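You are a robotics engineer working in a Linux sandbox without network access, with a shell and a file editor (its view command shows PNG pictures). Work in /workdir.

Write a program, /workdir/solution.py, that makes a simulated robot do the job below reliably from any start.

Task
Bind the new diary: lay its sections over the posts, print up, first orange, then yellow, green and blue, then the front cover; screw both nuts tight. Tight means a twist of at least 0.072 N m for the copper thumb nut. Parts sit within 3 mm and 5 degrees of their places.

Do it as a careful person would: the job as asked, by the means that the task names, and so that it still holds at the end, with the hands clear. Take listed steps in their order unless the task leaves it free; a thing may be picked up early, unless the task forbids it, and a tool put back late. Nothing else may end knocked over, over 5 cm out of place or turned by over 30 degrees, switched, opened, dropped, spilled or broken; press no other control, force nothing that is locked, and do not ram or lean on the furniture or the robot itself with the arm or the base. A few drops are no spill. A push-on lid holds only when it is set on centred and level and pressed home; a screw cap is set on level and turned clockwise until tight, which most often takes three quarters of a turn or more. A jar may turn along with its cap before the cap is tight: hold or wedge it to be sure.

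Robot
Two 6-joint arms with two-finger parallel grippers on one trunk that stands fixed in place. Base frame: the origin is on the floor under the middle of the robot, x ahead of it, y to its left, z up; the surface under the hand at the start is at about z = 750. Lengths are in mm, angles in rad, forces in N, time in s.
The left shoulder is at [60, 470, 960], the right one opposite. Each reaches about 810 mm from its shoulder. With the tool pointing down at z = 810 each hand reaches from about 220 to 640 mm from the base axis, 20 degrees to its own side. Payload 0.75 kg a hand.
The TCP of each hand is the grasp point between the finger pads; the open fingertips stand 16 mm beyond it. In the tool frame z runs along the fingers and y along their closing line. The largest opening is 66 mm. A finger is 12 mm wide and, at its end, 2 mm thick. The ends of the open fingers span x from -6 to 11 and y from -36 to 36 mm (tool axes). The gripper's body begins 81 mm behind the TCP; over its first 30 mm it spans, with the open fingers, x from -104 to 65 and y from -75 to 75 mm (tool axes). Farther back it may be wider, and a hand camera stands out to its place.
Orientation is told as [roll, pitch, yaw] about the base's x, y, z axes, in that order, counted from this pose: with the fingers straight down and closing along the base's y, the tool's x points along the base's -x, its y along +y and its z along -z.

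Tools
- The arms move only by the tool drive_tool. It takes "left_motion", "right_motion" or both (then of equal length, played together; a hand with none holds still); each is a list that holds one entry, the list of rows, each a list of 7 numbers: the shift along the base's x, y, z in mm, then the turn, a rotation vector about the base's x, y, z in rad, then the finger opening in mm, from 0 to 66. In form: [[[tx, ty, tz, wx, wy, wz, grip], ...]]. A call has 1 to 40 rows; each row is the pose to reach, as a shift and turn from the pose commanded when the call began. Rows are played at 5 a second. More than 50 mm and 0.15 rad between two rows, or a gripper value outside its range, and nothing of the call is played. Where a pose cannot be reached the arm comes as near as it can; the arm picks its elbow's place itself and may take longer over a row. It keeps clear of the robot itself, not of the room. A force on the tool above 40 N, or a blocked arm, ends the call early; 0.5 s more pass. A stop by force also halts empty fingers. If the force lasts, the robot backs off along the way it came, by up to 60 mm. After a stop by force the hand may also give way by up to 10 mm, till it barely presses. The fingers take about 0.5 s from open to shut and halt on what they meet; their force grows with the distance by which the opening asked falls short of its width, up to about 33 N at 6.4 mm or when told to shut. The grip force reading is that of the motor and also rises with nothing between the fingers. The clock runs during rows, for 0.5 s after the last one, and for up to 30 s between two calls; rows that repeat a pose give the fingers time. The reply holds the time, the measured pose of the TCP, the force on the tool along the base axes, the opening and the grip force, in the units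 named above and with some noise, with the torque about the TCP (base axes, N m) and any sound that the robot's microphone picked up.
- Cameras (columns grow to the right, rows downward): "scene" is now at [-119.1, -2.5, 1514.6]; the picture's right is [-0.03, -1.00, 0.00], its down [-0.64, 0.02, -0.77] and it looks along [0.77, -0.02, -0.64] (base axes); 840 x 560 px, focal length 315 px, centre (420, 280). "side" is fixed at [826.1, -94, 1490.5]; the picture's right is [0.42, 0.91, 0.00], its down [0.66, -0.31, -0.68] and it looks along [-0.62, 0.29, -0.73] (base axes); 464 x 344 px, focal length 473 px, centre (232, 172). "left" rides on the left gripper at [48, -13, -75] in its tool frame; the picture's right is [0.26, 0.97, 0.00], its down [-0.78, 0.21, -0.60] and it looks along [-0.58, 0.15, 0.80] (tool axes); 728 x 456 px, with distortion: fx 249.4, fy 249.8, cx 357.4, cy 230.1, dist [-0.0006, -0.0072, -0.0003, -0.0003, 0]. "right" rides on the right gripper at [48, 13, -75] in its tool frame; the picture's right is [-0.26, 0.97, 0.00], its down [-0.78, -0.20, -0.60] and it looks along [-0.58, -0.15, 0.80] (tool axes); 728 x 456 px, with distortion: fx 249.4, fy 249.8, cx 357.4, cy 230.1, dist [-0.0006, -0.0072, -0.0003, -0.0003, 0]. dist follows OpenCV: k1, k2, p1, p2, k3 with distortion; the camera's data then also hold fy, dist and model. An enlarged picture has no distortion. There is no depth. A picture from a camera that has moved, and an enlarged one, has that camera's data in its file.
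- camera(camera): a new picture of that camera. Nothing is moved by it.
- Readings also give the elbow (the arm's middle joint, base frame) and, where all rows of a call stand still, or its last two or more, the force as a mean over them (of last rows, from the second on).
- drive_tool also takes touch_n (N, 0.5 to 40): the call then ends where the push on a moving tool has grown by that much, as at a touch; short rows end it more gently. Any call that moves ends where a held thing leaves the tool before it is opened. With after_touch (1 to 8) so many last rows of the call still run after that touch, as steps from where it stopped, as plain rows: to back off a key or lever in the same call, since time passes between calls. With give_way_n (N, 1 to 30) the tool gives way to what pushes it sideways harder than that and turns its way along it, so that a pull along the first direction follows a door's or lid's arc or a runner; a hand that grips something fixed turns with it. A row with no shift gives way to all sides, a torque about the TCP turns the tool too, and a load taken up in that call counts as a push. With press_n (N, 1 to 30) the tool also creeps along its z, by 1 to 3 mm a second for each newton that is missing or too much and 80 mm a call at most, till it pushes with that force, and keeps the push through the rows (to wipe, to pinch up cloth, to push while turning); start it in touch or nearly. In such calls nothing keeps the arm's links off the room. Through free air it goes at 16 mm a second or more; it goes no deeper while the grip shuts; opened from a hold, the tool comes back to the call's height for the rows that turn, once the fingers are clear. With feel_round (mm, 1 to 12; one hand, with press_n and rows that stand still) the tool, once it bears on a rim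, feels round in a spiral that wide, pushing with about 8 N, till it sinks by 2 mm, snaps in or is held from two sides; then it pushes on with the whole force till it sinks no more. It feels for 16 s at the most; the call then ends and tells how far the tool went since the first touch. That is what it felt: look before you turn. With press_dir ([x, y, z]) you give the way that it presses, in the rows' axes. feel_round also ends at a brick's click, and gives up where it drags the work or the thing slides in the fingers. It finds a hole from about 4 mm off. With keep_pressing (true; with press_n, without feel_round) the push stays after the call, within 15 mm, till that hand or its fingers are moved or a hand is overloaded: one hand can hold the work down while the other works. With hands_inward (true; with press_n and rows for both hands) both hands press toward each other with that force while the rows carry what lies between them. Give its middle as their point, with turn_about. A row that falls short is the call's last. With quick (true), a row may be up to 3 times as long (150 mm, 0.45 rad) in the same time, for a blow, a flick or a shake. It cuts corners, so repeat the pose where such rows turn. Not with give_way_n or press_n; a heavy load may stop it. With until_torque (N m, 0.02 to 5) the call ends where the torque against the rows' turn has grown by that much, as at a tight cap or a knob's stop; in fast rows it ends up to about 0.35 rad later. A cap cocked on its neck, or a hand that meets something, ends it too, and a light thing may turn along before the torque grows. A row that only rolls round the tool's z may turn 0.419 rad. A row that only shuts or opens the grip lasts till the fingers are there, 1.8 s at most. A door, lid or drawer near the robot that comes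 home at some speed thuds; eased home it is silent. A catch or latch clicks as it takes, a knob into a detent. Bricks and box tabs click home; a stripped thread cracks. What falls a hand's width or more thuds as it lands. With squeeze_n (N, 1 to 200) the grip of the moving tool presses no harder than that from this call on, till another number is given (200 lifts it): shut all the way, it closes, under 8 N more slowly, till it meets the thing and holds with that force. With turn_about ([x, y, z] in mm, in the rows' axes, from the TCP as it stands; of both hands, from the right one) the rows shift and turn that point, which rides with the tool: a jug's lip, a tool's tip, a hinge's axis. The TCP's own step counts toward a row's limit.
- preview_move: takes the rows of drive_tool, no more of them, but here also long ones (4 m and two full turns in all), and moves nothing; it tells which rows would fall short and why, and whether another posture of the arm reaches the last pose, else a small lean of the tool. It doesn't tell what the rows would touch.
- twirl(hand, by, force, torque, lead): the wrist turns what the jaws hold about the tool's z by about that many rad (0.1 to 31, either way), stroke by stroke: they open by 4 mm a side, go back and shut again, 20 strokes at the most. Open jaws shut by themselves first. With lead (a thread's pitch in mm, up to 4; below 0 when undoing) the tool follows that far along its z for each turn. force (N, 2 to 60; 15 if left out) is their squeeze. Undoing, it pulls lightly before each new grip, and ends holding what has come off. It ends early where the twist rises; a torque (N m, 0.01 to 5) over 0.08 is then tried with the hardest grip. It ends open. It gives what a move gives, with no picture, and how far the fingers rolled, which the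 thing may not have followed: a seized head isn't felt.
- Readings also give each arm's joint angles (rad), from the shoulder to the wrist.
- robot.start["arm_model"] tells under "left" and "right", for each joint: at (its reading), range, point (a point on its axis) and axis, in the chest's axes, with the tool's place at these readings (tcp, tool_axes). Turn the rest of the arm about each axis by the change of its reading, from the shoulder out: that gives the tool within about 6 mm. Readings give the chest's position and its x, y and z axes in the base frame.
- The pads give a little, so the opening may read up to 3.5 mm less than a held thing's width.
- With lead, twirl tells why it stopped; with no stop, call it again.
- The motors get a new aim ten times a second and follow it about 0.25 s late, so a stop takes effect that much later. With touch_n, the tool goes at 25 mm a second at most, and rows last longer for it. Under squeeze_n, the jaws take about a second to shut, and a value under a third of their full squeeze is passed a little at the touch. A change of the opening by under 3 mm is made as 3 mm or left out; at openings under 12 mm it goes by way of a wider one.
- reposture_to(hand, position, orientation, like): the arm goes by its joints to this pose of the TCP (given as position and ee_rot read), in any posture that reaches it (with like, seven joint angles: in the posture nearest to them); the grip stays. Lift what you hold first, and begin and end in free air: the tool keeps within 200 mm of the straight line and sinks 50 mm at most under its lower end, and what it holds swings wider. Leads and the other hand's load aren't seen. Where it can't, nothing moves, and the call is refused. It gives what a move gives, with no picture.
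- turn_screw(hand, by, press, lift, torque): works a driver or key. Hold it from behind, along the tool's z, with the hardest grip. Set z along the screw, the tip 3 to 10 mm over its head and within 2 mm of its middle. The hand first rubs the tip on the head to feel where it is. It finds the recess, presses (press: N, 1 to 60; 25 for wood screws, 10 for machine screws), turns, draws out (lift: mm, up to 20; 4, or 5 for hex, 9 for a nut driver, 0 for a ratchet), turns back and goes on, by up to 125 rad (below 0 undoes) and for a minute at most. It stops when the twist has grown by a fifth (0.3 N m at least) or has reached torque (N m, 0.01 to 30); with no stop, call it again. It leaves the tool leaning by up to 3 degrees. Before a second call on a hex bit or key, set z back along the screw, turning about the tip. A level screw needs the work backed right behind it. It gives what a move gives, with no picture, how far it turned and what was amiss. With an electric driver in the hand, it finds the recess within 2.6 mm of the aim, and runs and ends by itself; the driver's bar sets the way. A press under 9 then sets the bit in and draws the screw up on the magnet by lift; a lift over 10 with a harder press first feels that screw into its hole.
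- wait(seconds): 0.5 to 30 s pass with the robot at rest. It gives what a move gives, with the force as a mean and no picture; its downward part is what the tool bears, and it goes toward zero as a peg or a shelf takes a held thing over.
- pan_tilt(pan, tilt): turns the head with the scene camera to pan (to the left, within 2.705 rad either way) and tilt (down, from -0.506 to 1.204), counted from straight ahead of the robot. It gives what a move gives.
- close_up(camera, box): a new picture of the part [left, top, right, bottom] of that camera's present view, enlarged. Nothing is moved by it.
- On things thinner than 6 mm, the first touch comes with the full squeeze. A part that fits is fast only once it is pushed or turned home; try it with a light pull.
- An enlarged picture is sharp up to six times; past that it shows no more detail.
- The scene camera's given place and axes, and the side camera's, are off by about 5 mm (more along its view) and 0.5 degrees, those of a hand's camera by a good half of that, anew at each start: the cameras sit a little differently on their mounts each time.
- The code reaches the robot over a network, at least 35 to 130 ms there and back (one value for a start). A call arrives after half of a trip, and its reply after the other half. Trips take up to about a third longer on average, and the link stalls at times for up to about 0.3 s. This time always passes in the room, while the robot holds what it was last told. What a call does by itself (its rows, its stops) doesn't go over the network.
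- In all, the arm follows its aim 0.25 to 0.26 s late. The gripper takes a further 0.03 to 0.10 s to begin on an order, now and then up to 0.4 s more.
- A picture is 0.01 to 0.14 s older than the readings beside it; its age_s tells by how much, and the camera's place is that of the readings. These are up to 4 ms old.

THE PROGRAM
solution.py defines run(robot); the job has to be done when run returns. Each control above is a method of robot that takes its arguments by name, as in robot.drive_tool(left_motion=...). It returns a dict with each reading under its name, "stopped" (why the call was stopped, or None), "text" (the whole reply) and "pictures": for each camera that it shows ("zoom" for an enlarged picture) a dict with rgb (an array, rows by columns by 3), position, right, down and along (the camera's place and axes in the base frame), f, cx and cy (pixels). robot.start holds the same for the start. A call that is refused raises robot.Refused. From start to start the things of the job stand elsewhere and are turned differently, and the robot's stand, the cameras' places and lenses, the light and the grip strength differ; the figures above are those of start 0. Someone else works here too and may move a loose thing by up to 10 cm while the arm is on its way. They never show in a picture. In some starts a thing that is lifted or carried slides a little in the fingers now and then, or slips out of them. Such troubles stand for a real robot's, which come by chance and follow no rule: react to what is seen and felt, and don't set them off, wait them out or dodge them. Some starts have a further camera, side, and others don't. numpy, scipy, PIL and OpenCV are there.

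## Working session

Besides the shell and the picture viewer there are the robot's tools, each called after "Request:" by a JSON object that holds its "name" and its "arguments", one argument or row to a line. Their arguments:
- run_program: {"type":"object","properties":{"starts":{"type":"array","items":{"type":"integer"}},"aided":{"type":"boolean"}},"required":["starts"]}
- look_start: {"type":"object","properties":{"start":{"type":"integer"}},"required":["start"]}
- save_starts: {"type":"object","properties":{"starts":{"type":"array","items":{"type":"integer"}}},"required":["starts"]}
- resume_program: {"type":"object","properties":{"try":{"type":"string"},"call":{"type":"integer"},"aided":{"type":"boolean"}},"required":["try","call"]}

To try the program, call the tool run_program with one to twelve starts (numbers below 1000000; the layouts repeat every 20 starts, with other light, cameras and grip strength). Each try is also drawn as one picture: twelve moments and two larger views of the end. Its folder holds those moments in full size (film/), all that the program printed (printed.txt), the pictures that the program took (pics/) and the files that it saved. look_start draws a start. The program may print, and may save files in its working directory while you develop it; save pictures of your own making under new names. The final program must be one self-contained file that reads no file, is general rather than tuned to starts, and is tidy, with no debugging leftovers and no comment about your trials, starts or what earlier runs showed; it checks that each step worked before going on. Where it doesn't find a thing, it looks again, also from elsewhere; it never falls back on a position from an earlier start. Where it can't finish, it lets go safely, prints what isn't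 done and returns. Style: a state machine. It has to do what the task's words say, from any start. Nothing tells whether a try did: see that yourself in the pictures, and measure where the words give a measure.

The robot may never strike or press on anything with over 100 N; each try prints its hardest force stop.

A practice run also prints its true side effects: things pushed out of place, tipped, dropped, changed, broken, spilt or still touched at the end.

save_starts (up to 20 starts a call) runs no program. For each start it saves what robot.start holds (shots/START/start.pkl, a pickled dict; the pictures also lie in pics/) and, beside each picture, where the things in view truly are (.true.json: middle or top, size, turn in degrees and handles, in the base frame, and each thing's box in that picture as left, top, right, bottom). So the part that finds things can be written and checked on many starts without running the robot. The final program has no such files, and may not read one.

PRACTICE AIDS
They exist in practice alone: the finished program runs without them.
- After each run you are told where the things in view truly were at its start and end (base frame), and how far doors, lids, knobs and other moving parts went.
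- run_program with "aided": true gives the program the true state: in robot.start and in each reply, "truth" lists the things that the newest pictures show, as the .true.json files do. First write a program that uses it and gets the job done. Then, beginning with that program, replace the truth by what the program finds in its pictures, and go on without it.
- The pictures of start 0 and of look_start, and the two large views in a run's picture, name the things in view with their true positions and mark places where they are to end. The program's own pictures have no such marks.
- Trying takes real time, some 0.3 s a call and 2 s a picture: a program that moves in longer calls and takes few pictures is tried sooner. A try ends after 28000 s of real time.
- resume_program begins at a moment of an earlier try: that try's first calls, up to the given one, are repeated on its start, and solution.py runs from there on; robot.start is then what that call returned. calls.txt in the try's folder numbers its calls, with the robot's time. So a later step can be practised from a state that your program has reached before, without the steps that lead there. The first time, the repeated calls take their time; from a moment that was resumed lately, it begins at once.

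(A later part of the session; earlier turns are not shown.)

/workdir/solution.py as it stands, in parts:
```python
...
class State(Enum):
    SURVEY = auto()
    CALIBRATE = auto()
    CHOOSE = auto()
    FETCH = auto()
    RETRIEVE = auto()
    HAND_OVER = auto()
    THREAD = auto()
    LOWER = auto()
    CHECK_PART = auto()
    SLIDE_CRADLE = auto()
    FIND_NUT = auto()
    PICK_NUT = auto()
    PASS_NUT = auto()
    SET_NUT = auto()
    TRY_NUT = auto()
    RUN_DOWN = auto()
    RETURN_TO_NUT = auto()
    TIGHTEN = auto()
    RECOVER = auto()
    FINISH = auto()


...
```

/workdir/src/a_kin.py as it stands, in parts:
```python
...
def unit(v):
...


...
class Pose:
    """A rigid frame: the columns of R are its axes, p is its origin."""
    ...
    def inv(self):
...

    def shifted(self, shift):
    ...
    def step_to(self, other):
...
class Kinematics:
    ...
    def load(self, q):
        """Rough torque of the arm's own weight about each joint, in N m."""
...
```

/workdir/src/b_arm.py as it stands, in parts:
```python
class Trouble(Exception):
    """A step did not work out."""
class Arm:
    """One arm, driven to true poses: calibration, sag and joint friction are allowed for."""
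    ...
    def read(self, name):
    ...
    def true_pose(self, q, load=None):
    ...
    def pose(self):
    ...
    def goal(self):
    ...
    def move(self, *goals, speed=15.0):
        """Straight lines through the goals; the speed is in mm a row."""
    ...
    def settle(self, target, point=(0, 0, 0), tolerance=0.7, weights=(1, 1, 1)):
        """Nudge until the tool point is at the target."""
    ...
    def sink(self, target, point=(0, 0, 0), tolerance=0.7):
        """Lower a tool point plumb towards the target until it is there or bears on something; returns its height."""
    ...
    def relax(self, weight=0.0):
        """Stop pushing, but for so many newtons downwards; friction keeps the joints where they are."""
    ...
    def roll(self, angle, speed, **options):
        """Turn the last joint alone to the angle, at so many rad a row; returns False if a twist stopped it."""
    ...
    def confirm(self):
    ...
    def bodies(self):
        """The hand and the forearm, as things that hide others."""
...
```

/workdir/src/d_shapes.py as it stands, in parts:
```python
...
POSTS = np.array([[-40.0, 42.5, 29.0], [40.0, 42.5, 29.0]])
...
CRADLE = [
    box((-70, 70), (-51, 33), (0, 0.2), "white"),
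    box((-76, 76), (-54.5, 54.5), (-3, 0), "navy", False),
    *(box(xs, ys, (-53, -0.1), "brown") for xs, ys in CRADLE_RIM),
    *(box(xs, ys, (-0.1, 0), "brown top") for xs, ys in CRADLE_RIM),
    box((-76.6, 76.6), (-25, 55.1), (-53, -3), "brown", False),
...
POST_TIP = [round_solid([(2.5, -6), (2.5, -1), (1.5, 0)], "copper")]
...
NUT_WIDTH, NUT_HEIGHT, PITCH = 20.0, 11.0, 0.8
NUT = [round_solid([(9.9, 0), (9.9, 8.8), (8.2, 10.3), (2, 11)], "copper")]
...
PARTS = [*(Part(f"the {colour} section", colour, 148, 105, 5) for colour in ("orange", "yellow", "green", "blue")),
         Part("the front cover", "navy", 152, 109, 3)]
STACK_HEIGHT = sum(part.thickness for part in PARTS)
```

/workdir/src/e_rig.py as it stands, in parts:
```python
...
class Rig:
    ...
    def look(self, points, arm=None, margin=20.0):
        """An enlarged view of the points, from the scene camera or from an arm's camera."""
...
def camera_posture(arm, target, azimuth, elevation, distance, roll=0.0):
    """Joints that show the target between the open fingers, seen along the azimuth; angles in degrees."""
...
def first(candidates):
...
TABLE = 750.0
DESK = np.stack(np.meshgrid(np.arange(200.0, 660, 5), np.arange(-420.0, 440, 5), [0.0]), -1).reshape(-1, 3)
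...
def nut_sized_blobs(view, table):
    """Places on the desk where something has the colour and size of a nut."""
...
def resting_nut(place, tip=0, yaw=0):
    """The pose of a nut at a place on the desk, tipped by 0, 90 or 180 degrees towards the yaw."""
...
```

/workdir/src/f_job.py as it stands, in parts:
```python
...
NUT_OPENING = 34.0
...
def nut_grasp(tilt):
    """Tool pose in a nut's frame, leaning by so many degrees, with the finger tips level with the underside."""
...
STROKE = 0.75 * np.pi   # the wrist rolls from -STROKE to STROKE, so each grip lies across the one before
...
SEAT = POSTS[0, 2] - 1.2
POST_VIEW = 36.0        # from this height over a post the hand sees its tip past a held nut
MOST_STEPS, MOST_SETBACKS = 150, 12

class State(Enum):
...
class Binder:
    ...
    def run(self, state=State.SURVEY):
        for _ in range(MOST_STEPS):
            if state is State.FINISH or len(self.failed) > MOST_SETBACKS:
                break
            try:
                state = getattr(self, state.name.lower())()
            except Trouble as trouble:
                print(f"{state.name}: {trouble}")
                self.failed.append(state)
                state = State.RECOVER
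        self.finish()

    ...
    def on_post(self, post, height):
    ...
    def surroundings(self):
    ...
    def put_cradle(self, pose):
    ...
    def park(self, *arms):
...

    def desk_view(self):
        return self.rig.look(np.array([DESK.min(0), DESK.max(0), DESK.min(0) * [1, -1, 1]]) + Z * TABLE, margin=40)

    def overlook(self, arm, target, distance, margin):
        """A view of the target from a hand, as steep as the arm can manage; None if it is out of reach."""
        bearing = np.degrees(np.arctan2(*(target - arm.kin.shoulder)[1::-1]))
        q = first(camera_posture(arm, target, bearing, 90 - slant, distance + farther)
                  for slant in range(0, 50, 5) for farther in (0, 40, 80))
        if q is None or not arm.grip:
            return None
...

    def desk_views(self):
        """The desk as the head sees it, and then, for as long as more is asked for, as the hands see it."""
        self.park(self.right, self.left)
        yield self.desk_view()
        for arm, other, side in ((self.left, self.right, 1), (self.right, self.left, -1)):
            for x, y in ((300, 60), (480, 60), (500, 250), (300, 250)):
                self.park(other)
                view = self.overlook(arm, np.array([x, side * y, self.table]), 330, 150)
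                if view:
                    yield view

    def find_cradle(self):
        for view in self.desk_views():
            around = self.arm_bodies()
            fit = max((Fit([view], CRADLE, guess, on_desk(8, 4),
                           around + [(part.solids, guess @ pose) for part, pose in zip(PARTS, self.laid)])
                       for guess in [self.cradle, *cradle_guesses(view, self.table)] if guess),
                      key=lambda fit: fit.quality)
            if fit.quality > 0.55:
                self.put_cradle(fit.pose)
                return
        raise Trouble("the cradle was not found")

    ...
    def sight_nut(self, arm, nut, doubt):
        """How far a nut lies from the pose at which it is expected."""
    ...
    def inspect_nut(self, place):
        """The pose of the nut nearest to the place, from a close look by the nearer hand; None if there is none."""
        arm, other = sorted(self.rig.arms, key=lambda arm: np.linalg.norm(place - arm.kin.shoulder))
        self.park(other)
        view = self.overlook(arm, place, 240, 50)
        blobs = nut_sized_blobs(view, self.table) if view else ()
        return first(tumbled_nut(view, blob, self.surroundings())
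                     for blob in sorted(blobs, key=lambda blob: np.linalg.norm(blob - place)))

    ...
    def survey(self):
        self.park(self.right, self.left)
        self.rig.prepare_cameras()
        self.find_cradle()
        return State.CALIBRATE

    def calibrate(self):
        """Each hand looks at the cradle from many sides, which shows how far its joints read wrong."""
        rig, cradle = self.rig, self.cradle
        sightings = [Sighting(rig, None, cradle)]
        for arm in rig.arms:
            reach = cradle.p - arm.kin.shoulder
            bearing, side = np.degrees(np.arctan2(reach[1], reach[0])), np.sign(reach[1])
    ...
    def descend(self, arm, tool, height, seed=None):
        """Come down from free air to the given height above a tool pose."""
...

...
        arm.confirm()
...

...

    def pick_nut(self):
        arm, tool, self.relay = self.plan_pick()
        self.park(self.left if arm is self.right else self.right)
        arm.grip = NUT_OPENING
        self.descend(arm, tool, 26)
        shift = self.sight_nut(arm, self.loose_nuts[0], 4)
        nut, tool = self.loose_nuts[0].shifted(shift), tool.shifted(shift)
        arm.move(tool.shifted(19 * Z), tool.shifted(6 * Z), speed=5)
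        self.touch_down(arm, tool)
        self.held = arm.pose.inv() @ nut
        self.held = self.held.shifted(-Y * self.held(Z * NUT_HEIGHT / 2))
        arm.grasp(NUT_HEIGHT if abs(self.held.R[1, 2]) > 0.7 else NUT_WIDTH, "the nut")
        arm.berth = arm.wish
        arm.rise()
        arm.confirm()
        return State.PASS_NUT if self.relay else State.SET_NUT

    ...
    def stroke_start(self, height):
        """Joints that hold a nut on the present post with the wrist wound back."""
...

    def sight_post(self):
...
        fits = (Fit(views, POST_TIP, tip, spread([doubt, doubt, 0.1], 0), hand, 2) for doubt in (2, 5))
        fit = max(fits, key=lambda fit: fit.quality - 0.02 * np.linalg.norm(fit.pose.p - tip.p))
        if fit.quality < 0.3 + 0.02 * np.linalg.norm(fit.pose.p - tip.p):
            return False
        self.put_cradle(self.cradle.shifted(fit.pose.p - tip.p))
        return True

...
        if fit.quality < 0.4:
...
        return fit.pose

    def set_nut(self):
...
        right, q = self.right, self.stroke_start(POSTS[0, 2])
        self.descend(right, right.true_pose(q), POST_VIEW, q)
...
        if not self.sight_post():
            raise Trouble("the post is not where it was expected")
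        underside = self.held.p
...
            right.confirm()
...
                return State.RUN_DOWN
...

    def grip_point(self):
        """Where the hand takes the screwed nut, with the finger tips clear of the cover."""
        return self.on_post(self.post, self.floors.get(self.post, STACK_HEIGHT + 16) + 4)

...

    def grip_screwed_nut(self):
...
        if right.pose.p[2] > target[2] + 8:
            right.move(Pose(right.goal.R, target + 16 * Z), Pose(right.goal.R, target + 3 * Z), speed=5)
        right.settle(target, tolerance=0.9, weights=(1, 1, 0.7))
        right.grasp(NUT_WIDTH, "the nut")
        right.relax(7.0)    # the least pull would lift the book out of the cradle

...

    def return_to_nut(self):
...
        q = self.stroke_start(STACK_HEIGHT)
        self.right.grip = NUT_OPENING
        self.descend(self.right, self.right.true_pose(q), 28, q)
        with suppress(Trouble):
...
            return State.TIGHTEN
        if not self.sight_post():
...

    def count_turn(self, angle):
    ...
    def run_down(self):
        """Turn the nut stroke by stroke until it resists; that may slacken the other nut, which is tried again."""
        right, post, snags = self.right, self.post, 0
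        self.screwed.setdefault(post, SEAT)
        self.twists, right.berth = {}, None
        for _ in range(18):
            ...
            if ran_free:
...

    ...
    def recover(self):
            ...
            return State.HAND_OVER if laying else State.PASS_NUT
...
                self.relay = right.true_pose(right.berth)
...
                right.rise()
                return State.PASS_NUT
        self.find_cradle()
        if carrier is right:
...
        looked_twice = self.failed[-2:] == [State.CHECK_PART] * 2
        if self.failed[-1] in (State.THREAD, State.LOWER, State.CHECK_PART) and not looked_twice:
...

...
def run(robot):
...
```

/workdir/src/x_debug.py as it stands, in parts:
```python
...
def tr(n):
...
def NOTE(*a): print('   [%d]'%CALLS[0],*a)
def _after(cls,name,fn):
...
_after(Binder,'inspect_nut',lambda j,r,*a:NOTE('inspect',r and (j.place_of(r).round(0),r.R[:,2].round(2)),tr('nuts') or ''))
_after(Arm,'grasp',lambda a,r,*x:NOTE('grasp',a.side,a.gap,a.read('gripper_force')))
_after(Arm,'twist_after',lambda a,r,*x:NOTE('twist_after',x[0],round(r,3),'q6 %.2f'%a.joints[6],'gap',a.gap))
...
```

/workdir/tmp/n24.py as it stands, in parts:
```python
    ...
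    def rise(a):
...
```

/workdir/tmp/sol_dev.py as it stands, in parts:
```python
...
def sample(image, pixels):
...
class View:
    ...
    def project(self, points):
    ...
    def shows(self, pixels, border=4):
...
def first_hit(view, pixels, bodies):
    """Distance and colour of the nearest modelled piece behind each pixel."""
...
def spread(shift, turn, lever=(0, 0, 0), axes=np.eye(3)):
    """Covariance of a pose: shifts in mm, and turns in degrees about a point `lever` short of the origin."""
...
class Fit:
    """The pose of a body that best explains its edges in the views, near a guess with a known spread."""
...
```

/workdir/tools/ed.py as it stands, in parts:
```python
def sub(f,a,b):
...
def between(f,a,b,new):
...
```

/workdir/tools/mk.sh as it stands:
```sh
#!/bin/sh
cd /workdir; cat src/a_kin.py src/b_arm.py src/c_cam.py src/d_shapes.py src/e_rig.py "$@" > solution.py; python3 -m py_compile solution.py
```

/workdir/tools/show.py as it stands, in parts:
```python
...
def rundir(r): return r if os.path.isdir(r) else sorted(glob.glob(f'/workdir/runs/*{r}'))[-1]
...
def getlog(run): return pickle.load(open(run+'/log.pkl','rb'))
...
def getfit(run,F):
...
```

```bash
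cd /workdir && cat > tmp/e10.py <<'EOF'
from ed import *
between('f','    def sight_post(self):','    def grip_point(self):','''    def sight_post(self):
        """Measure where the present post's tip is; returns whether it is in view."""
        tip = Pose(None, self.cradle(POSTS[self.post]))
        views, hand = [self.rig.look(tip.p, self.right, 25)], self.right.bodies()
        fits = (Fit(views, POST_TIP, tip, spread([doubt, doubt, 0.1], 0), hand, 2) for doubt in (2, 5))
        fit = max(fits, key=lambda fit: fit.quality - 0.02 * np.linalg.norm(fit.pose.p - tip.p))
        if fit.quality < 0.3 + 0.02 * np.linalg.norm(fit.pose.p - tip.p):
            return False
        self.put_cradle(self.cradle.shifted(fit.pose.p - tip.p))
        return True

    def sight_cover(self, guess):
        """The cover's pose, from the part of it that the hand sees round the held nut."""
        right, nut = self.right, self.right.pose @ self.held
        fit = Fit([self.rig.look(nut(5 * Z), right, 25)], PARTS[-1].solids, guess,
                  spread([1, 2, 0.1], [0, 0, 1], guess.p - nut.p),
                  [*right.bodies(), (NUT, nut), (CRADLE, self.cradle)], 3)
        if fit.quality < 0.4:
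            raise Trouble("the cover is not where it was expected")
        return fit.pose

    def set_nut(self):
        """Press the nut lightly onto its post and give it a first turn; if it does not catch, try a little aside."""
        right, q = self.right, self.stroke_start(POSTS[0, 2])
        self.descend(right, right.true_pose(q), POST_VIEW, q)
        self.sight_held_nut(right)
        if not self.sight_post():
            raise Trouble("the post is not where it was expected")
        underside = self.held.p
        for aside in (0 * X, 1.3 * X, -1.3 * X, -1.3 * Y, 1.3 * Y, 2.6 * X, -2.6 * X):
            target = self.cradle(POSTS[self.post]) + right.pose.R @ aside
            right.move(right.goal.shifted(target + 7 * Z - right.goal(underside)), speed=4)
            right.settle(target + 6 * Z, underside, 1.5)
            self.screwed[self.post] = SEAT
            right.sink(target - 6 * Z, underside, 0.5)
            right.confirm()
            right.roll(FIRST_TURN - STROKE, 0.12)
            if self.nut_has_caught():
                return State.RUN_DOWN
            del self.screwed[self.post]
            right.roll(-STROKE, 0.12)
            right.move(right.goal.shifted(4 * Z), speed=3)
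        raise Trouble("the nut does not go onto the post")

    def nut_has_caught(self):
        """Ease the nut off the post and draw it a little towards the fore edge; the book follows if it has caught."""
        right, underside, hole = self.right, self.held.p, PARTS[-1].holes[self.post]
        draw = -4 * self.cradle.R[:, 1]
        right.relax()
        start, cover = right.pose(underside), self.sight_cover(self.cradle @ self.laid[-1])
        with suppress(Trouble):
            right.settle(start + 1.5 * Z, underside, 0.7, (0.3, 0.3, 1))
            right.settle(start + 1.5 * Z + draw, underside, 1.0)
        right.confirm()
        followed = self.sight_cover(cover.shifted(draw / 2))(hole) - cover(hole)
        self.put_cradle(self.cradle.shifted(followed))
        if (right.pose(underside) - start - followed) @ unit(draw) > 1.8:
            return False
        right.sink(right.pose(underside) - 5 * Z, underside, 1.0)
        return True

''')
sub('f','''    def pick_nut(self):
''','''    def sight_held_nut(self, arm):
        """Measure how the nut sits in the fingers."""
        arm.confirm()
        nut = arm.pose @ self.held
        view = self.rig.look(nut(2 * Z), arm, 25)
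        fit = Fit([view], NUT, nut, spread([1, 0.5, 3], 0.2, axes=arm.pose.R), arm.bodies(), 2)
        self.held = arm.pose.inv() @ fit.pose
        if not self.holds_nut_well(arm):
            raise Trouble("the nut has slid in the fingers")

    def holds_nut_well(self, arm):
        return arm.holds and self.held(Z * NUT_HEIGHT / 2)[2] < 15

    def pick_nut(self):
''')
sub('f','    TRY_NUT = auto()\n','')
sub('f','SEAT = POSTS[0, 2] - 1.2\n','FIRST_TURN = 0.6        # rad, enough for the thread to catch\nSEAT = POSTS[0, 2] - 1.2\n')
sub('f','''    def grip_screwed_nut(self):
        right, nut = self.right, Pose(None, self.on_post(self.post, self.screwed[self.post]))
        self.put_cradle(self.cradle.shifted(self.sight_nut(right, nut, 2.5)))
        target = self.grip_point()
''','''    def sight_screwed_nut(self):
        nut = Pose(None, self.on_post(self.post, self.screwed[self.post]))
        self.put_cradle(self.cradle.shifted(self.sight_nut(self.right, nut, 2.5)))

    def grip_screwed_nut(self):
        self.sight_screwed_nut()
        right, target = self.right, self.grip_point()
''')
sub('f','''    def return_to_nut(self):
        q = self.stroke_start(STACK_HEIGHT)
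        self.right.grip = NUT_OPENING
        self.descend(self.right, self.right.true_pose(q), 28, q)
        return State.TIGHTEN
''','''    def return_to_nut(self):
        """Go on with a nut that was left on its post, unless the post turns out to be bare."""
        q = self.stroke_start(STACK_HEIGHT)
        self.right.grip = NUT_OPENING
        self.descend(self.right, self.right.true_pose(q), 28, q)
        with suppress(Trouble):
            self.sight_screwed_nut()
            return State.TIGHTEN
        if not self.sight_post():
            raise Trouble("neither the nut nor its post is in view")
        del self.screwed[self.post]
        return State.FIND_NUT
''')
sub('f','''        self.find_cradle()
        if carrier is right and laying:
            return State.THREAD
        if carrier is right:
            attempts = self.failed.count(State.SET_NUT) + self.failed.count(State.TRY_NUT)
            if not self.relay and (not right.holds or attempts % 2 == 0):
                self.relay = right.true_pose(right.berth)
            return State.PASS_NUT if self.relay else State.SET_NUT
''','''        if carrier is right and not laying:
            if not self.relay and (not self.holds_nut_well(right) or self.failed.count(State.SET_NUT) % 2 == 0):
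                self.relay = right.true_pose(right.berth)
            if self.relay:
                right.rise()
                return State.PASS_NUT
        self.find_cradle()
        if carrier is right:
            return State.THREAD if laying else State.SET_NUT
''')
EOF
PYTHONPATH=tools python3 tmp/e10.py; cat tools/ed.py; grep -n "def look" -A32 src/e_rig.py; grep -n "def camera_posture" -A14 src/e_rig.py; grep -n "DESK\b" src/*.py; grep -n "def nut_sized_blobs" -A22 src/e_rig.py
```

```text
def sub(f,a,b):
    f='/workdir/src/'+{'a':'a_kin','b':'b_arm','c':'c_cam','d':'d_shapes','e':'e_rig','f':'f_job','x':'x_debug'}[f]+'.py'
    s=open(f).read(); assert s.count(a)>=1,(f,a); open(f,'w').write(s.replace(a,b))
def between(f,a,b,new):
    f='/workdir/src/'+{'a':'a_kin','b':'b_arm','c':'c_cam','d':'d_shapes','e':'e_rig','f':'f_job','x':'x_debug'}[f]+'.py'
    s=open(f).read(); i=s.index(a); j=s.index(b,i); open(f,'w').write(s[:i]+new+s[j:])
35:    def look(self, points, arm=None, margin=20.0):
36-        """An enlarged view of the points, from the scene camera or from an arm's camera."""
37-        name = arm.side if arm else "scene"
38-        wide = self.wide[name]
39-        if arm:
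40-            wide.pose = arm.pose @ arm.mount
41-        pixels = wide.project(np.reshape(points, (-1, 1, 3)) + margin * OCTAHEDRON).reshape(-1, 2)
42-        low, high = np.clip([pixels.min(0), pixels.max(0)], 0, wide.size)
43-        half = wide.size / 2 * np.clip(np.max((high - low) / wide.size), 1 / 6, 0.98)
44-        middle = np.clip((low + high) / 2, half, wide.size - half)
45-        frame_box = [int(round(v)) for v in (*(middle - half), *(middle + half))]
46-        picture = self.call("close_up", camera=name, box=frame_box)["pictures"]["zoom"]
47-        depth = max(wide.pose.inv()(np.reshape(points, (-1, 3)).mean(0))[2], 70)
48-        view = View(picture, self.casts[name], min(1.0, FINEST_DETAIL * depth / picture["f"]))
49-        if arm:
50-            view.joints = arm.joints_at(view.pose @ arm.given_mount.inv())
51-            view.pose = arm.true_pose(view.joints) @ arm.mount
52-        else:
53-            view.given_pose, view.pose = view.pose, view.pose @ self.scene_error
54-        return view
55-
56-
57-def camera_posture(arm, target, azimuth, elevation, distance, roll=0.0):
58-    """Joints that show the target between the open fingers, seen along the azimuth; angles in degrees."""
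59-    azimuth, elevation, roll = np.radians([azimuth, elevation, roll])
60-    ahead = np.array([np.cos(azimuth), np.sin(azimuth), 0])
61-    along = ahead * np.cos(elevation) - Z * np.sin(elevation)
62-    camera = frame(ahead + Z, along, target - distance * along) @ Pose(rot(Z * roll) @ rot(-0.35 * X))
63-    q = arm.upright(camera @ arm.mount.inv())
64-    return q if q is not None and arm.lowest(q) > FREE_AIR else None
65-
66-
67-def first(candidates):
57:def camera_posture(arm, target, azimuth, elevation, distance, roll=0.0):
58-    """Joints that show the target between the open fingers, seen along the azimuth; angles in degrees."""
59-    azimuth, elevation, roll = np.radians([azimuth, elevation, roll])
60-    ahead = np.array([np.cos(azimuth), np.sin(azimuth), 0])
61-    along = ahead * np.cos(elevation) - Z * np.sin(elevation)
62-    camera = frame(ahead + Z, along, target - distance * along) @ Pose(rot(Z * roll) @ rot(-0.35 * X))
63-    q = arm.upright(camera @ arm.mount.inv())
64-    return q if q is not None and arm.lowest(q) > FREE_AIR else None
65-
66-
67-def first(candidates):
68-    return next((candidate for candidate in candidates if candidate is not None), None)
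69-
70-
71-class Sighting:
src/e_rig.py:123:DESK = np.stack(np.meshgrid(np.arange(200.0, 660, 5), np.arange(-420.0, 440, 5), [0.0]), -1).reshape(-1, 3)
src/e_rig.py:153:    pixels = view.project(DESK[:, None] + flat_pose(None, yaw)(points))
src/e_rig.py:166:        found.append((score.max(), flat_pose(DESK[score.argmax()] + Z * (table + CRADLE_HEIGHT), yaw)))
src/e_rig.py:176:        fits = fits.reshape(len(DESK), len(parts), len(SLOTS), -1).mean(-1)
src/e_rig.py:181:            found.append((fits[best][rows, slots].sum(), flat_pose(DESK[best] + Z * table, yaw), tuple(slots)))
src/e_rig.py:182:            score[np.linalg.norm(DESK - DESK[best], axis=1) < 30] = 0
src/e_rig.py:196:        within = np.all((place > DESK.min(0) - 20)[:2] & (place < DESK.max(0) + 20)[:2])
src/f_job.py:217:        return self.rig.look(np.array([DESK.min(0), DESK.max(0), DESK.min(0) * [1, -1, 1]]) + Z * TABLE, margin=40)
190:def nut_sized_blobs(view, table):
191-    """Places on the desk where something has the colour and size of a nut."""
192-    blobs = cv2.morphologyEx(np.uint8(view.mask("copper") > 0.5), cv2.MORPH_CLOSE, np.ones((5, 5), np.uint8))
193-    for left, top, width, height, area in cv2.connectedComponentsWithStats(blobs)[2][1:]:
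194-        place = view.on_level([left + width / 2, top + height / 2], table + 6) - 6 * Z
195-        scale = view.f / view.pose.inv()(place)[2]
196-        within = np.all((place > DESK.min(0) - 20)[:2] & (place < DESK.max(0) + 20)[:2])
197-        if within and scale > 0 and 110 < area / scale ** 2 < 750 and max(width, height) / scale < 42:
198-            yield place
199-
200-
201-def resting_nut(place, tip=0, yaw=0):
202-    """The pose of a nut at a place on the desk, tipped by 0, 90 or 180 degrees towards the yaw."""
203-    middle = place + Z * (NUT_WIDTH if tip == 90 else NUT_HEIGHT) / 2
204-    return flat_pose(middle, yaw) @ Pose(rot(Y * np.radians(tip))).advanced(-NUT_HEIGHT / 2)
205-
206-
207-def ribbing(view, face):
208-    """How strongly a round face shows the fine radial ribs that a nut has on its top."""
209-    angles = np.arange(144) * np.pi / 72
210-    rings = np.arange(5, 8, 0.5)[:, None, None] * np.c_[np.cos(angles), np.sin(angles), 0 * angles]
211-    power = np.abs(np.fft.rfft(sample(view.light, view.project(face(rings))).sum((0, 2)))) ** 2
212-    return np.sqrt(power[21:28].sum() / power[0])
```

```bash
cd /workdir && cat > tmp/e11.py <<'EOF'
from ed import *
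between('f','    def sight_held_nut(self, arm):','    def pick_nut(self):','''    def sight_held_nut(self):
        """The nut's pose in the right hand; a nut that has slid far is to be set back and taken anew."""
        right, nut = self.right, self.right.pose @ self.held
        right.confirm()
        view = self.rig.look(nut(2 * Z), right, 25)
        fit = Fit([view], NUT, nut, spread([1, 0.5, 3], 0.2, axes=right.pose.R), right.bodies(), 2)
        held = right.pose.inv() @ fit.pose
        if held.p[2] > nut_grasp(0).p[2] + 4.5:
            self.held, self.relay = held, right.true_pose(right.berth)
            raise Trouble("the nut has slid in the fingers")
        return held

''')
sub('f','''        return State.PASS_NUT if self.relay else State.SET_NUT

    def pass_nut''','''        if self.relay:
            return State.PASS_NUT
        self.sight_held_nut()
        return State.SET_NUT

    def pass_nut''')
between('f','        self.sight_held_nut(right)\n','    def nut_has_caught','''        self.held = self.sight_held_nut()
        if not self.sight_post():
            raise Trouble("the post is not where it was expected")
        underside, axes = self.held.p, right.goal.R
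        for aside in (0 * X, 1.3 * X, -1.3 * X, -1.3 * Y, 1.3 * Y, 2.6 * X, -2.6 * X):
            target = self.cradle(POSTS[self.post]) + axes @ aside
            right.move(Pose(axes, target + 7 * Z - axes @ underside), speed=4)
            right.settle(target + 6 * Z, underside, 1.5)
            self.screwed[self.post] = SEAT
            with suppress(Trouble):
                right.sink(target - 6 * Z, underside, 0.5)
                right.roll(FIRST_TURN - STROKE, 0.12)
                if self.nut_has_caught():
                    return State.RUN_DOWN
            right.roll(-FIRST_TURN / 2 - STROKE, 0.12)
            right.move(right.goal.shifted(5 * Z), speed=3)
            if right.laden:
                del self.screwed[self.post]
            right.confirm()
        raise Trouble("the nut does not go onto the post")

''')
sub('f','not self.holds_nut_well(right)','not right.holds')
sub('f','''        self.screwed.setdefault(post, SEAT)
''','')
sub('f','''    def desk_view(self):
        return self.rig.look(np.array([DESK.min(0), DESK.max(0), DESK.min(0) * [1, -1, 1]]) + Z * TABLE, margin=40)

    def overlook(self, arm, target, distance, margin):
        """A view of the target from a hand, as steep as the arm can manage; None if it is out of reach."""
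        bearing = np.degrees(np.arctan2(*(target - arm.kin.shoulder)[1::-1]))
        q = first(camera_posture(arm, target, bearing, 90 - slant, distance + farther)
                  for slant in range(0, 50, 5) for farther in (0, 40, 80))
''','''    def overlook(self, arm, target, distance, margin, steepest=90):
        """A view of the target from a hand, as steep as the arm can manage; None if it is out of reach."""
        bearing = np.degrees(np.arctan2(*(target - arm.kin.shoulder)[1::-1]))
        q = first(camera_posture(arm, target, bearing, elevation, distance + farther)
                  for elevation in range(steepest, 40, -5) for farther in (0, 40, 80))
''')
between('f','    def desk_views(self):','    def find_cradle(self):','''    def desk_views(self, border=20):
        """The desk as the head sees it, and then, for as long as more is asked for, as the hands see it.

        The hands look at the far side at a slant, which keeps them clear of tall things that stand there.
        """
        self.park(self.right, self.left)
        corners = np.array([DESK.min(0), DESK.max(0), DESK.min(0) * [1, -1, 1]]) + Z * TABLE
        yield self.rig.look(corners, margin=20 + border)
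        for arm, other, side in ((self.right, self.left, -1), (self.left, self.right, 1)):
            for x, y, steepest in ((300, 60, 90), (480, 60, 50), (500, 250, 55), (300, 250, 90), (380, 480, 75)):
                self.park(other)
                view = self.overlook(arm, np.array([x, side * y, self.table]), 330, 150, steepest)
                if view:
                    yield view

''')
sub('f','''        for view in self.desk_views():
            fits = [Fit([view], NUT, resting_nut(place), spread([2, 2, 0.2], 0), self.surroundings(), spacing=2.5)
                    for place in nut_sized_blobs(view, self.table)]
''','''        border = ROLLING_RANGE if State.FIND_NUT in self.failed else 20
        for view in self.desk_views(border):
            fits = [Fit([view], NUT, resting_nut(place), spread([2, 2, 0.2], 0), self.surroundings(), spacing=2.5)
                    for place in nut_sized_blobs(view, self.table, border)]
''')
sub('f','nut_sized_blobs(view, self.table) if view','nut_sized_blobs(view, self.table, ROLLING_RANGE) if view')
sub('f','MOST_STEPS, MOST_SETBACKS','ROLLING_RANGE = 220.0   # how far beyond the work area a lost nut is looked for\nMOST_STEPS, MOST_SETBACKS')
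sub('e','''def nut_sized_blobs(view, table):
    """Places on the desk where something has the colour and size of a nut."""''','''def nut_sized_blobs(view, table, border):
    """Places in the work area, or in a border round it, where something has the colour and size of a nut."""''')
sub('e','(place > DESK.min(0) - 20)[:2] & (place < DESK.max(0) + 20)[:2]','(place > DESK.min(0) - border)[:2] & (place < DESK.max(0) + border)[:2]')
sub('f','''            if state is State.FINISH or len(self.failed) > MOST_SETBACKS:
''','''            if state is State.FINISH or len(self.failed) > MOST_SETBACKS or self.failed[-3:] == [State.FIND_NUT] * 3:
''')
sub('x',"_after(Arm,'grasp'","""_after(Binder,'sight_held_nut',lambda j,r,*a:NOTE('held',r.p.round(1),j.right.gap))
_after(Binder,'sight_cover',lambda j,r,*a:NOTE('hole',r(PARTS[-1].holes[j.post]).round(1),'nut',j.right.pose(j.held.p).round(1),j.right.read('wrist_force'),tr('nuts') or '',tr('front') or ''))
_after(Binder,'nut_has_caught',lambda j,r,*a:NOTE('caught',r))
_after(Arm,'grasp'""")
EOF
PYTHONPATH=tools python3 tmp/e11.py && cat > tmp/n26.py <<'EOF'

def experiment(job):
    # first attempt deliberately 3.5 mm off, so that both answers of the test are seen
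    f=Arm.sink; n=[0]
    def sink(a,target,*x,**k):
        n[0]+=1
        return f(a,target+(3.5*X if n[0]==1 else 0),*x,**k)
    Arm.sink=sink
    job.run(State.SET_NUT)
EOF
python3 tools/snap.py 049_start402 535 && tools/mk.sh src/f_job.py src/x_debug.py tmp/snap.py tmp/n26.py && ls runs | grep -E '^05' | head -20; python3 -c "
import pickle;s=pickle.load(open('shots/0/start.pkl','rb'));print([j['range'] for j in s['arm_model']['right']['joints']] if 'joints' in s['arm_model']['right'] else s['arm_model']['right'].keys())"
```

```text
/workdir/runs/049_start402 535 set_nut
050_start402
051_start402
052_start402
053_start410
053_start411
053_start412
053_start413
053_start414
053_start415
053_start416
053_start417
053_start418
053_start419
dict_keys(['at', 'range', 'point', 'axis', 'slides', 'tcp', 'tool_axes'])
```

Request:
{"name": "resume_program", "arguments": {
  "try": "049_start402",
  "call": 535,
  "aided": true
}}

```text
start 402: the program ran to its end; ended at 1539 s after 255 calls; force stops 0; side effects: none; picture: runs/054_start402/film.png
truly, at the start (base frame, mm): orange diary section middle [391.0, 43.0, 810.0], turned -88.0 degrees; yellow diary section middle [388.0, 157.0, 810.0], turned -88.0 degrees; green diary section middle [392.0, 5.0, 810.0], turned -88.0 degrees; blue diary section middle [389.0, 119.0, 810.0], turned -88.0 degrees; front cover middle [390.0, 81.0, 812.0], turned 92.0 degrees; copper thumb nut middle [371.0, -92.0, 755.0], turned 29.0 degrees; copper thumb nut middle [328.0, -67.0, 755.0], turned -160.0 degrees; back cover middle [405.0, -197.0, 816.0], turned -90.0 degrees; binding cradle middle [405.0, -196.0, 776.0], turned -90.0 degrees; letter sorter middle [390.0, 81.0, 770.0], turned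 -88.0 degrees; red travel brush middle [377.0, 348.0, 811.0], turned -90.0 degrees; blue travel brush middle [433.0, 348.0, 811.0], turned -90.0 degrees; swatch card middle [582.0, -125.0, 750.0], turned -79.0 degrees; january card middle [574.0, -255.0, 750.0], turned -98.0 degrees; brush holder middle [405.0, 348.0, 753.0], turned -90.0 degrees; ink pad lid middle [584.0, 100.0, 765.0], turned to -0.0 degrees (shut 0.0, open 175.0)
truly, at the end (base frame, mm): orange diary section middle [404.0, -193.0, 805.0], turned -88.0 degrees; yellow diary section middle [405.0, -193.0, 810.0], turned -88.0 degrees; green diary section middle [405.0, -193.0, 815.0], turned -88.0 degrees; blue diary section middle [405.0, -193.0, 820.0], turned -88.0 degrees; front cover middle [405.0, -195.0, 824.0], turned -88.0 degrees; copper thumb nut middle [364.0, -154.0, 831.0], turned -68.0 degrees; copper thumb nut middle [444.0, -152.0, 831.0], turned 28.0 degrees; red travel brush middle [377.0, 348.0, 811.0], turned -90.0 degrees; blue travel brush middle [433.0, 348.0, 811.0], turned -90.0 degrees; mixing dish middle [385.0, 453.0, 748.0], turned -90.0 degrees; brush holder middle [405.0, 348.0, 753.0], turned -90.0 degrees; back cover middle [405.0, -196.0, 816.0], turned -89.0 degrees; steel water pot middle [520.0, 413.0, 757.0], turned -90.0 degrees; binding cradle middle [404.0, -195.0, 776.0], turned -89.0 degrees; water pot lid middle [520.0, 338.0, 745.0], turned -90.0 degrees; pencil middle [555.0, -470.0, 754.0], turned -87.0 degrees
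truly, parts that move: ink pad lid turns from 0 (shut) to 175 (open) degrees: -0 at the start, -0 to -0 on the way, -0 at the end; paint tin lid turns from 0 (shut) to 115 (open) degrees: -0 at the start, -0 to -0 on the way, -0 at the end
```

```bash
cd /workdir && grep -v '^ *$' runs/054_*/printed.txt | grep -E '^==|^[A-Z]|caught|hole|held|sight_cover|sink' | cut -c1-260 | head -60
```

```text
== [535] set_nut t=1085
   fit0 sight_held_nut [539] q0.68 n39 d [-0.2 -0.2 -2.8] [ 0. -0.  0.]
   [539] held [-0.1  0.2 19.8] 19.1
   [557] sink right [0.02 0.34 6.81] calls 16 Fz 9.8
   fit3 sight_cover [560] q0.99 n14 d [-0.2  2.2  0. ] [ 0.   0.  -0.3]
   [560] hole [ 364.5 -153.7  822.5] nut [ 370.4 -153.3  833.5] [-1.9 -2.9 -0.5] [([371.0, -152.0, 838.0], -94.0, 0), ([445.0, -154.0, 831.0], 35.0, 0)] ([406.0, -196.0, 824.0], -90.0, 0, [823.0, 826.0])
   fit4 sight_cover [571] q0.84 n7 d [-0.1  3.   0. ] [ 0.   0.  -0.1]
   [571] hole [ 364.5 -152.6  822.5] nut [ 369.8 -157.3  834.2] [4.2 2.8 0.4] [([371.0, -156.0, 839.0], -95.0, 0), ([445.0, -154.0, 831.0], 35.0, 0)] ([406.0, -196.0, 824.0], -90.0, 0, [823.0, 826.0])
   [571] caught False
   [594] sink right [1.23 0.83 6.66] calls 14 Fz 13.1
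   fit5 sight_cover [597] q0.94 n15 d [-0.3  1.2  0. ] [ 0.   0.  -0.3]
   [597] hole [ 364.5 -153.5  822.5] nut [ 367.9 -152.7  833.2] [-0.7  0.1  0.2] [([369.0, -152.0, 838.0], -94.0, 1), ([445.0, -153.0, 831.0], 35.0, 0)] ([406.0, -195.0, 824.0], -90.0, 0, [823.0, 826.0])
   fit6 sight_cover [606] q0.84 n7 d [0.1 3.2 0. ] [0.  0.  0.1]
   [606] hole [ 364.5 -152.3  822.5] nut [ 367.9 -157.1  834.3] [ 6.4  5.7 -3.4] [([369.0, -156.0, 839.0], -94.0, 1), ([445.0, -153.0, 831.0], 35.0, 0)] ([406.0, -195.0, 824.0], -90.0, 0, [823.0, 826.0])
   [606] caught False
   [630] sink right [0.59 0.44 4.68] calls 20 Fz 12.4
   fit7 sight_cover [633] q0.70 n7 d [0.1 3.4 0. ] [0.  0.  0.2]
   [633] hole [ 364.5 -150.6  822.5] nut [ 364.1 -152.6  831. ] [-5.7 -7.3 -1.4] [([365.0, -151.0, 836.0], -92.0, 0), ([445.0, -151.0, 831.0], 35.0, 0)] ([405.0, -193.0, 825.0], -90.0, 0, [823.0, 826.0])
   fit8 sight_cover [648] q0.84 n7 d [ 0.1 -0.  -0. ] [-0.  -0.   0.1]
   [648] hole [ 364.5 -152.7  822.5] nut [ 362.8 -156.2  832. ] [-7.8 -3.8 -0.9] [([363.0, -155.0, 837.0], -93.0, 0), ([443.0, -153.0, 832.0], 36.0, 0)] ([405.0, -196.0, 825.0], -89.0, 0, [823.0, 827.0])
   [653] sink right [0.78 0.38 3.91] calls 5 Fz 9.2
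   [653] caught True
== [653] run_down t=1261
   [662] sink right [ 1.18 -0.47  5.95] calls 7 Fz 10.0
== [744] tighten t=1474
== [763] choose t=1497
== [763] return_to_nut t=1497
== [767] tighten t=1501
== [789] choose t=1531
== [789] finish t=1531
The diary is bound; the nuts bear 0.14 and 0.16 N m.
```

```bash
cd /workdir && sed -n 1,40p tools/show.py
```

```text
"""show.py RUN fit-indices... : overlay logged fits (env REFIT=1 refits; W,H,COLS set the sheet)"""
import sys,os; sys.path.insert(0,'/workdir/tools')
from common import *
for f in ['a_kin','b_arm','c_cam','d_shapes','e_rig']: exec(open(f'/workdir/src/{f}.py').read())
def rundir(r): return r if os.path.isdir(r) else sorted(glob.glob(f'/workdir/runs/*{r}'))[-1]
import functools
@functools.lru_cache(4)
def getlog(run): return pickle.load(open(run+'/log.pkl','rb'))
def picfile(run,n):
    ns=[v[0] for v in getlog(run)['views']]; fs=sorted(glob.glob(run+'/pics/*_zoom.png'),key=lambda f:int(os.path.basename(f).split('_')[0]))
    return fs[len(fs)-len(ns)+ns.index(n)]
def getview(run,n,pose=None,cast=None):
    if pose is None: pose,cast=[(v[2],v[3]) for v in getlog(run)['views'] if v[0]==n][0]
    pic=loadpic(picfile(run,n)); e=[v for v in getlog(run)['views'] if v[0]==n][0]
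    v=View(pic,cast,e[5]/pic['f'] if len(e)>5 else 1.0); v.pose=Pose(*pose); return v
def getfit(run,F):
    S=lambda ss:[Solid(*s) for s in ss]
    return [getview(run,*v) for v in F['views']],S(F['solids']),Pose(*F['guess']),F['prior'],[(S(s),Pose(*p)) for s,p in F['others']]
if __name__=='__main__':
    run=rundir(sys.argv[1]); log=pickle.load(open(run+'/log.pkl','rb')); ims=[];lab=[]
    for i in sys.argv[2:]:
        if i[0]=='p': ims.append(loadpic(picfile(run,int(i[1:])))['rgb']); lab.append(i); continue
        F=log['fits'][int(i)]; vs,S,g,pr,oth=getfit(run,F); pose=Pose(*F['pose'])
        if os.environ.get('REFIT'):
            f=Fit(vs,S,g,pr,oth,*F['a'],**F['k']); pose=f.pose; print(i,f.quality,f.support,g.step_to(pose))
        for v in vs: ims.append(draw(v,S,pose,oth,Outline=Outline,crop=not os.environ.get('FULL'))); lab.append(f"{i} {F['who']} {F['q']:.2f}")
    e=os.environ.get; sheet(ims,int(e('COLS',min(3,len(ims)))),int(e('W',500)),int(e('H',380)),labels=lab)
```

```bash
cd /workdir && FULL=1 COLS=2 W=560 H=350 python3 tools/show.py 054_start402 3 4 7 8; grep -n "def sheet" -A3 tools/common.py | head -5
```

```text
29:def sheet(ims,cols,w,h,out='/workdir/tmp/m.png',labels=None):
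30-    import cv2
31-    rows=(len(ims)+cols-1)//cols; M=np.zeros((rows*h,cols*w,3),np.uint8)
32-    for i,im in enumerate(ims):
```

View /workdir/tmp/m.png

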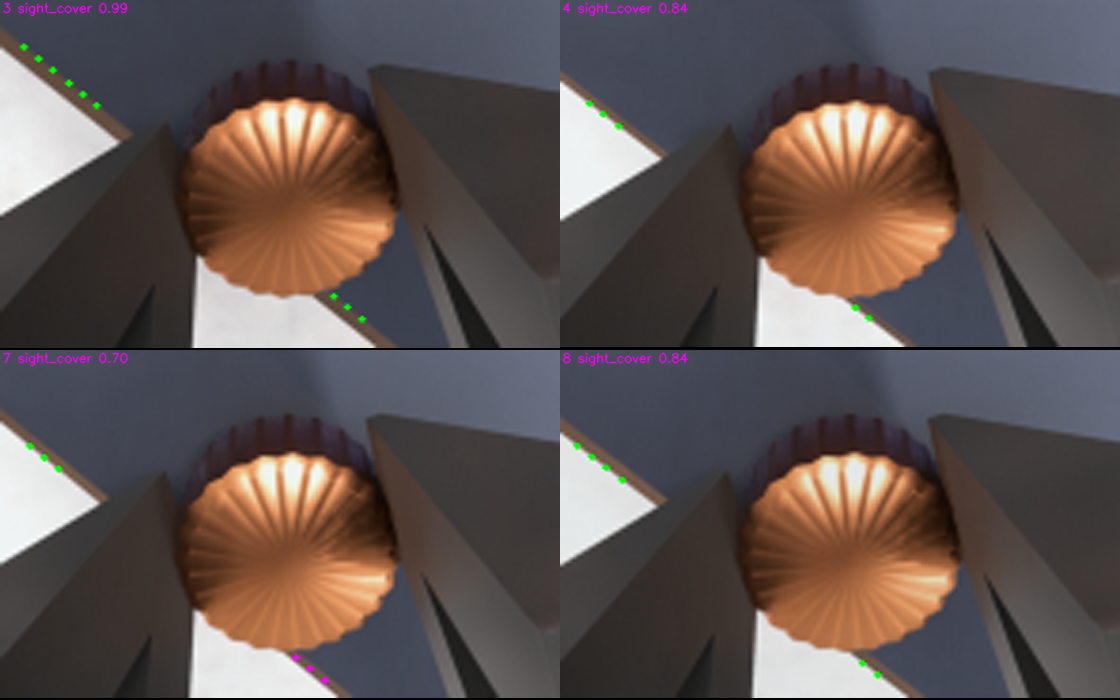

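```bash
cd /workdir && sed -n 1,135p src/c_cam.py
```

```text
# ---------------------------------------------------------------- pictures

GAMMA = 2.2


def ramp(values, low, high):
    return np.clip((values - low) / (high - low), 0, 1)


def sample(image, pixels):
    grid = np.asarray(pixels, np.float32)
    flat = cv2.remap(image, grid.reshape(-1, grid.shape[-2], 2), None, cv2.INTER_LINEAR,
                     borderMode=cv2.BORDER_REPLICATE)
    return flat.reshape(grid.shape[:-1] + image.shape[2:])


def colour_cast(rgb):
    """The tint of a camera, taken from the bright, nearly grey parts of a picture."""
    pixels = rgb[::3, ::3].reshape(-1, 3).astype(float)
    pixels = pixels[(pixels.max(1) < 248) & (pixels.min(1) > 0.7 * pixels.max(1))]
    if len(pixels) < 100:
        return np.ones(3)
    bright = np.median(pixels[pixels.min(1) >= 0.7 * np.percentile(pixels.min(1), 97)], axis=0)
    return bright / bright.mean()


class View:
    """A picture with its pinhole camera; `pose` has x right, y down and z along the view."""

    def __init__(self, picture, cast, scale=1.0):
        self.f, self.centre = scale * picture["f"], scale * np.array([picture["cx"], picture["cy"]]) - 0.5
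        self.pose = frame(picture["down"], picture["along"], picture["position"])
        self.rgb = cv2.resize(np.ascontiguousarray(picture["rgb"], np.uint8), None, fx=scale, fy=scale,
                              interpolation=cv2.INTER_AREA)
        self.size = np.array(self.rgb.shape[1::-1])
        self.light = cv2.GaussianBlur((self.rgb / np.float32(255)) ** GAMMA, (0, 0), 0.7)
        smooth = cv2.GaussianBlur(self.rgb / cast.astype(np.float32), (0, 0), 0.8)
        self.hue, self.chroma, value = cv2.split(cv2.cvtColor(smooth, cv2.COLOR_RGB2HSV))
        self.value = value / max(np.percentile(value[::4, ::4], 95), 120)
        self.masks = {}

    def project(self, points):
        local = self.pose.inv()(points)
        return self.centre + self.f * local[..., :2] / np.maximum(local[..., 2:], 1e-3)

    def shows(self, pixels, border=4):
        return np.all((pixels > border) & (pixels < self.size - 1 - border), axis=-1)

    def rays(self, pixels):
        flat = (np.asarray(pixels, float) - self.centre) / self.f
        return unit(np.concatenate([flat, np.ones_like(flat[..., :1])], -1) @ self.pose.R.T)

    def on_level(self, pixels, height):
        rays = self.rays(pixels)
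        return self.pose.p + rays * (height - self.pose.p[2]) / rays[..., 2:]

    def mask(self, colour, blur=0.0):
        """How much each pixel looks like the named colour, from 0 to 1."""
        if (colour, blur) not in self.masks:
            if blur:
                mask = cv2.GaussianBlur(self.mask(colour), (0, 0), blur)
            else:
                (hue, sure, out), chroma, value = PALETTE[colour.split()[0]]
                mask = ramp(np.abs((self.hue - hue + 180) % 360 - 180), out, sure)
                for channel, (a, b, c, d) in ((self.chroma, chroma), (self.value, value)):
                    mask = mask * ramp(channel, a, b) * ramp(channel, d, c)
            self.masks[colour, blur] = mask.astype(np.float32)
        return self.masks[colour, blur]


# Hue (middle, sure within, out beyond), then saturation and brightness (from, full, full, to).
PALETTE = {
    "white": ((0, 181, 182), (-1, 0, 0.2, 0.33), (0.35, 0.55, 8, 9)),
    "orange": ((24, 9, 15), (0.5, 0.66, 1, 2), (0.12, 0.22, 8, 9)),
    "yellow": ((53, 10, 17), (0.35, 0.55, 1, 2), (0.12, 0.22, 8, 9)),
    "green": ((115, 32, 45), (0.18, 0.3, 1, 2), (0.12, 0.22, 8, 9)),
    "blue": ((211, 10, 18), (0.3, 0.45, 1, 2), (0.2, 0.32, 8, 9)),
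    "navy": ((235, 25, 70), (0.03, 0.16, 1, 2), (-1, 0, 0.38, 0.55)),
    "brown": ((20, 16, 30), (0.14, 0.26, 0.6, 0.75), (-1, 0, 0.6, 0.85)),
    "wood": ((30, 10, 18), (0.3, 0.45, 0.75, 0.9), (-1, 0, 0.8, 1.0)),
    "copper": ((20, 12, 20), (0.25, 0.42, 1, 2), (0.1, 0.2, 8, 9)),
    "black": ((0, 181, 182), (-1, 0, 0.45, 0.7), (-1, 0, 0.28, 0.42)),
}
# Reflections and shadows turn these grey, so any edge counts for them.
GLOSSY = ("brown", "brown top", "navy", "navy top")


# ---------------------------------------------------------------- fitting shapes to pictures

class Solid:
    """A convex piece of one colour; only traced pieces give edges to fit, all of them hide others."""

    def __init__(self, corners, colour, traced=True):
        self.corners, self.colour, self.traced = np.array(corners, float), colour, traced
        hull = ConvexHull(self.corners)
        self.faces = hull.equations
        self.planes = np.unique(self.faces.round(6), axis=0)
        self.edges = np.array([(a, b, *np.delete(hull.simplices[a], k))
                               for a in range(len(self.faces)) for k, b in enumerate(hull.neighbors[a]) if a < b])

    def distance(self, eye, rays):
        """How far each ray travels before it meets the piece."""
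        slope = rays @ self.planes[:, :3].T
        slope[np.abs(slope) < 1e-9] = 1e-9
        reach = -(self.planes[:, :3] @ eye + self.planes[:, 3]) / slope
        enter, leave = np.where(slope < 0, reach, 0).max(1), np.where(slope > 0, reach, np.inf).min(1)
        return np.where((enter < leave) & (enter > 0), enter, np.inf)

    def silhouette(self, eye):
        """Close points along the outline seen from the eye, with their tangents and inward normals."""
        facing = self.faces[:, :3] @ eye + self.faces[:, 3] > 0
        rows = [np.zeros((0, 9))]
        for _, _, i, j in self.edges[facing[self.edges[:, 0]] != facing[self.edges[:, 1]]]:
            a, b = self.corners[i], self.corners[j]
            length = np.linalg.norm(b - a)
            inward = unit(np.cross(a - eye, b - a))
            inward *= np.sign(inward @ (self.corners.mean(0) - a))
            trim = min(3.0, 0.15 * length)
            along = np.arange(trim, length - trim, 0.25)[:, None] / length
            rows.append(np.c_[a + along * (b - a), np.tile(np.r_[(b - a) / length, inward], (len(along), 1))])
        return np.split(np.vstack(rows), 3, axis=1)


def first_hit(view, pixels, bodies):
    """Distance and colour of the nearest modelled piece behind each pixel."""
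    rays = view.rays(pixels)
    nearest, colours = np.full(len(rays), np.inf), np.full(len(rays), "", "U12")
    for solids, pose in bodies:
        eye, local = pose.inv()(view.pose.p), rays @ pose.R
        for solid in solids:
            distance = solid.distance(eye, local)
            colours[distance < nearest] = solid.colour
            nearest = np.minimum(nearest, distance)
```

```bash
cd /workdir && cat > tmp/e12.py <<'EOF'
from ed import *
sub('e','''def camera_posture(''','''def drift(before, after, points, way, hand):
    """How far a surface with these points has moved along the way between two like views from a hand."""
    def clear(pixels):
        return after.shows(pixels) & np.isinf(first_hit(after, pixels, hand)[0])

    def mismatch(shift):
        new = after.project(points + shift * way)
        return np.abs(sample(after.light, new) - sample(before.light, old))[clear(new)].mean()

    points = points[clear(before.project(points))]
    old = before.project(points)
    return min(np.arange(-2, 6, 0.25), key=mismatch)


def camera_posture(''')
between('f','    def sight_cover(self, guess):','    def set_nut(self):','')
between('f','    def nut_has_caught(self):','    def grip_point(self):','''    def nut_has_caught(self):
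        """Ease the nut off the post and draw it a little towards the fore edge; the book follows if it has caught."""
        rig, right, underside, way = self.rig, self.right, self.held.p, -self.cradle.R[:, 1]
        right.relax()
        start = right.pose(underside)
        before = rig.look(start, right, 35)
        with suppress(Trouble):
            right.settle(start + 1.2 * Z, underside, 0.7, (0.3, 0.3, 1))
            right.settle(start + 1.2 * Z + 4 * way, underside, 1.2)
        right.confirm()
        spine = self.cradle(POSTS[self.post] * [1, 1, 0] + SPINE_PATCH)
        followed = drift(before, rig.look(right.pose(underside), right, 35), spine, way,
                         [*right.bodies(), (NUT, right.pose @ self.held)])
        self.put_cradle(self.cradle.shifted(followed * way))
        if (right.pose(underside) - start) @ way - followed > 1.5:
            return False
        right.sink(right.pose(underside) - 5 * Z, underside, 1.0)
        return True

''')
sub('f','POST_VIEW = 36.0','SPINE_PATCH = np.array([(x, y, STACK_HEIGHT) for x in range(-36, 37, 3) for y in np.arange(0, 24, 0.5)])\nPOST_VIEW = 36.0')
between('x',"_after(Binder,'sight_cover'","_after(Arm,'grasp'","""_drift=drift
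def drift(b,a,p,w,h):
    r=_drift(b,a,p,w,h); NOTE('drift',r,'hand %.1f'%((a.pose.p-b.pose.p)@w),tr('nuts') or '',tr('front') or ''); return r
_after(Binder,'nut_has_caught',lambda j,r,*a:NOTE('caught',r))
""")
EOF
PYTHONPATH=tools python3 tmp/e12.py && cat > tmp/t43.py <<'EOF'
import sys; sys.path.insert(0,'/workdir/tools')
from show import *
r=rundir('054_start402'); log=getlog(r)
P=np.array([(x,y,0) for x in range(-36,37,3) for y in np.arange(0,24,.5)])+[364.5,-153.5,826]
for i in (3,5,7):
    a=getfit(r,log['fits'][i]); b=getfit(r,log['fits'][i+1])
    print(drift(a[0][0],b[0][0],P,-Y,b[4][:-1]),(b[4][2][1].p-a[4][2][1].p))
EOF
python3 tmp/t43.py; tools/mk.sh src/f_job.py src/x_debug.py
```

```text
0.75 [-0.6  -3.95  0.67]
0.5 [ 0.06 -4.36  1.07]
2.25 [-1.35 -3.56  1.04]
```

```bash
cd /workdir && cat >> tmp/t43.py <<'EOF'
    print('  cam step',a[0][0].pose.step_to(b[0][0].pose)*[1,1,1,57,57,57]); a[0][0].pose=b[0][0].pose
    print('  apparent',drift(a[0][0],b[0][0],P-2*Y,Y,b[4][:-1]))
EOF
python3 tmp/t43.py
```

```text
0.75 [-0.6  -3.95  0.67]
  cam step [-1.23 -4.42  0.78  0.14  0.05 -0.57]
  apparent 2.5
0.5 [ 0.06 -4.36  1.07]
  cam step [-0.44 -4.51  0.98  0.14  0.01 -0.51]
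  apparent 3.0
2.25 [-1.35 -3.56  1.04]
  cam step [-1.21 -4.43  0.59  0.41  0.27 -0.85]
  apparent 0.0
```

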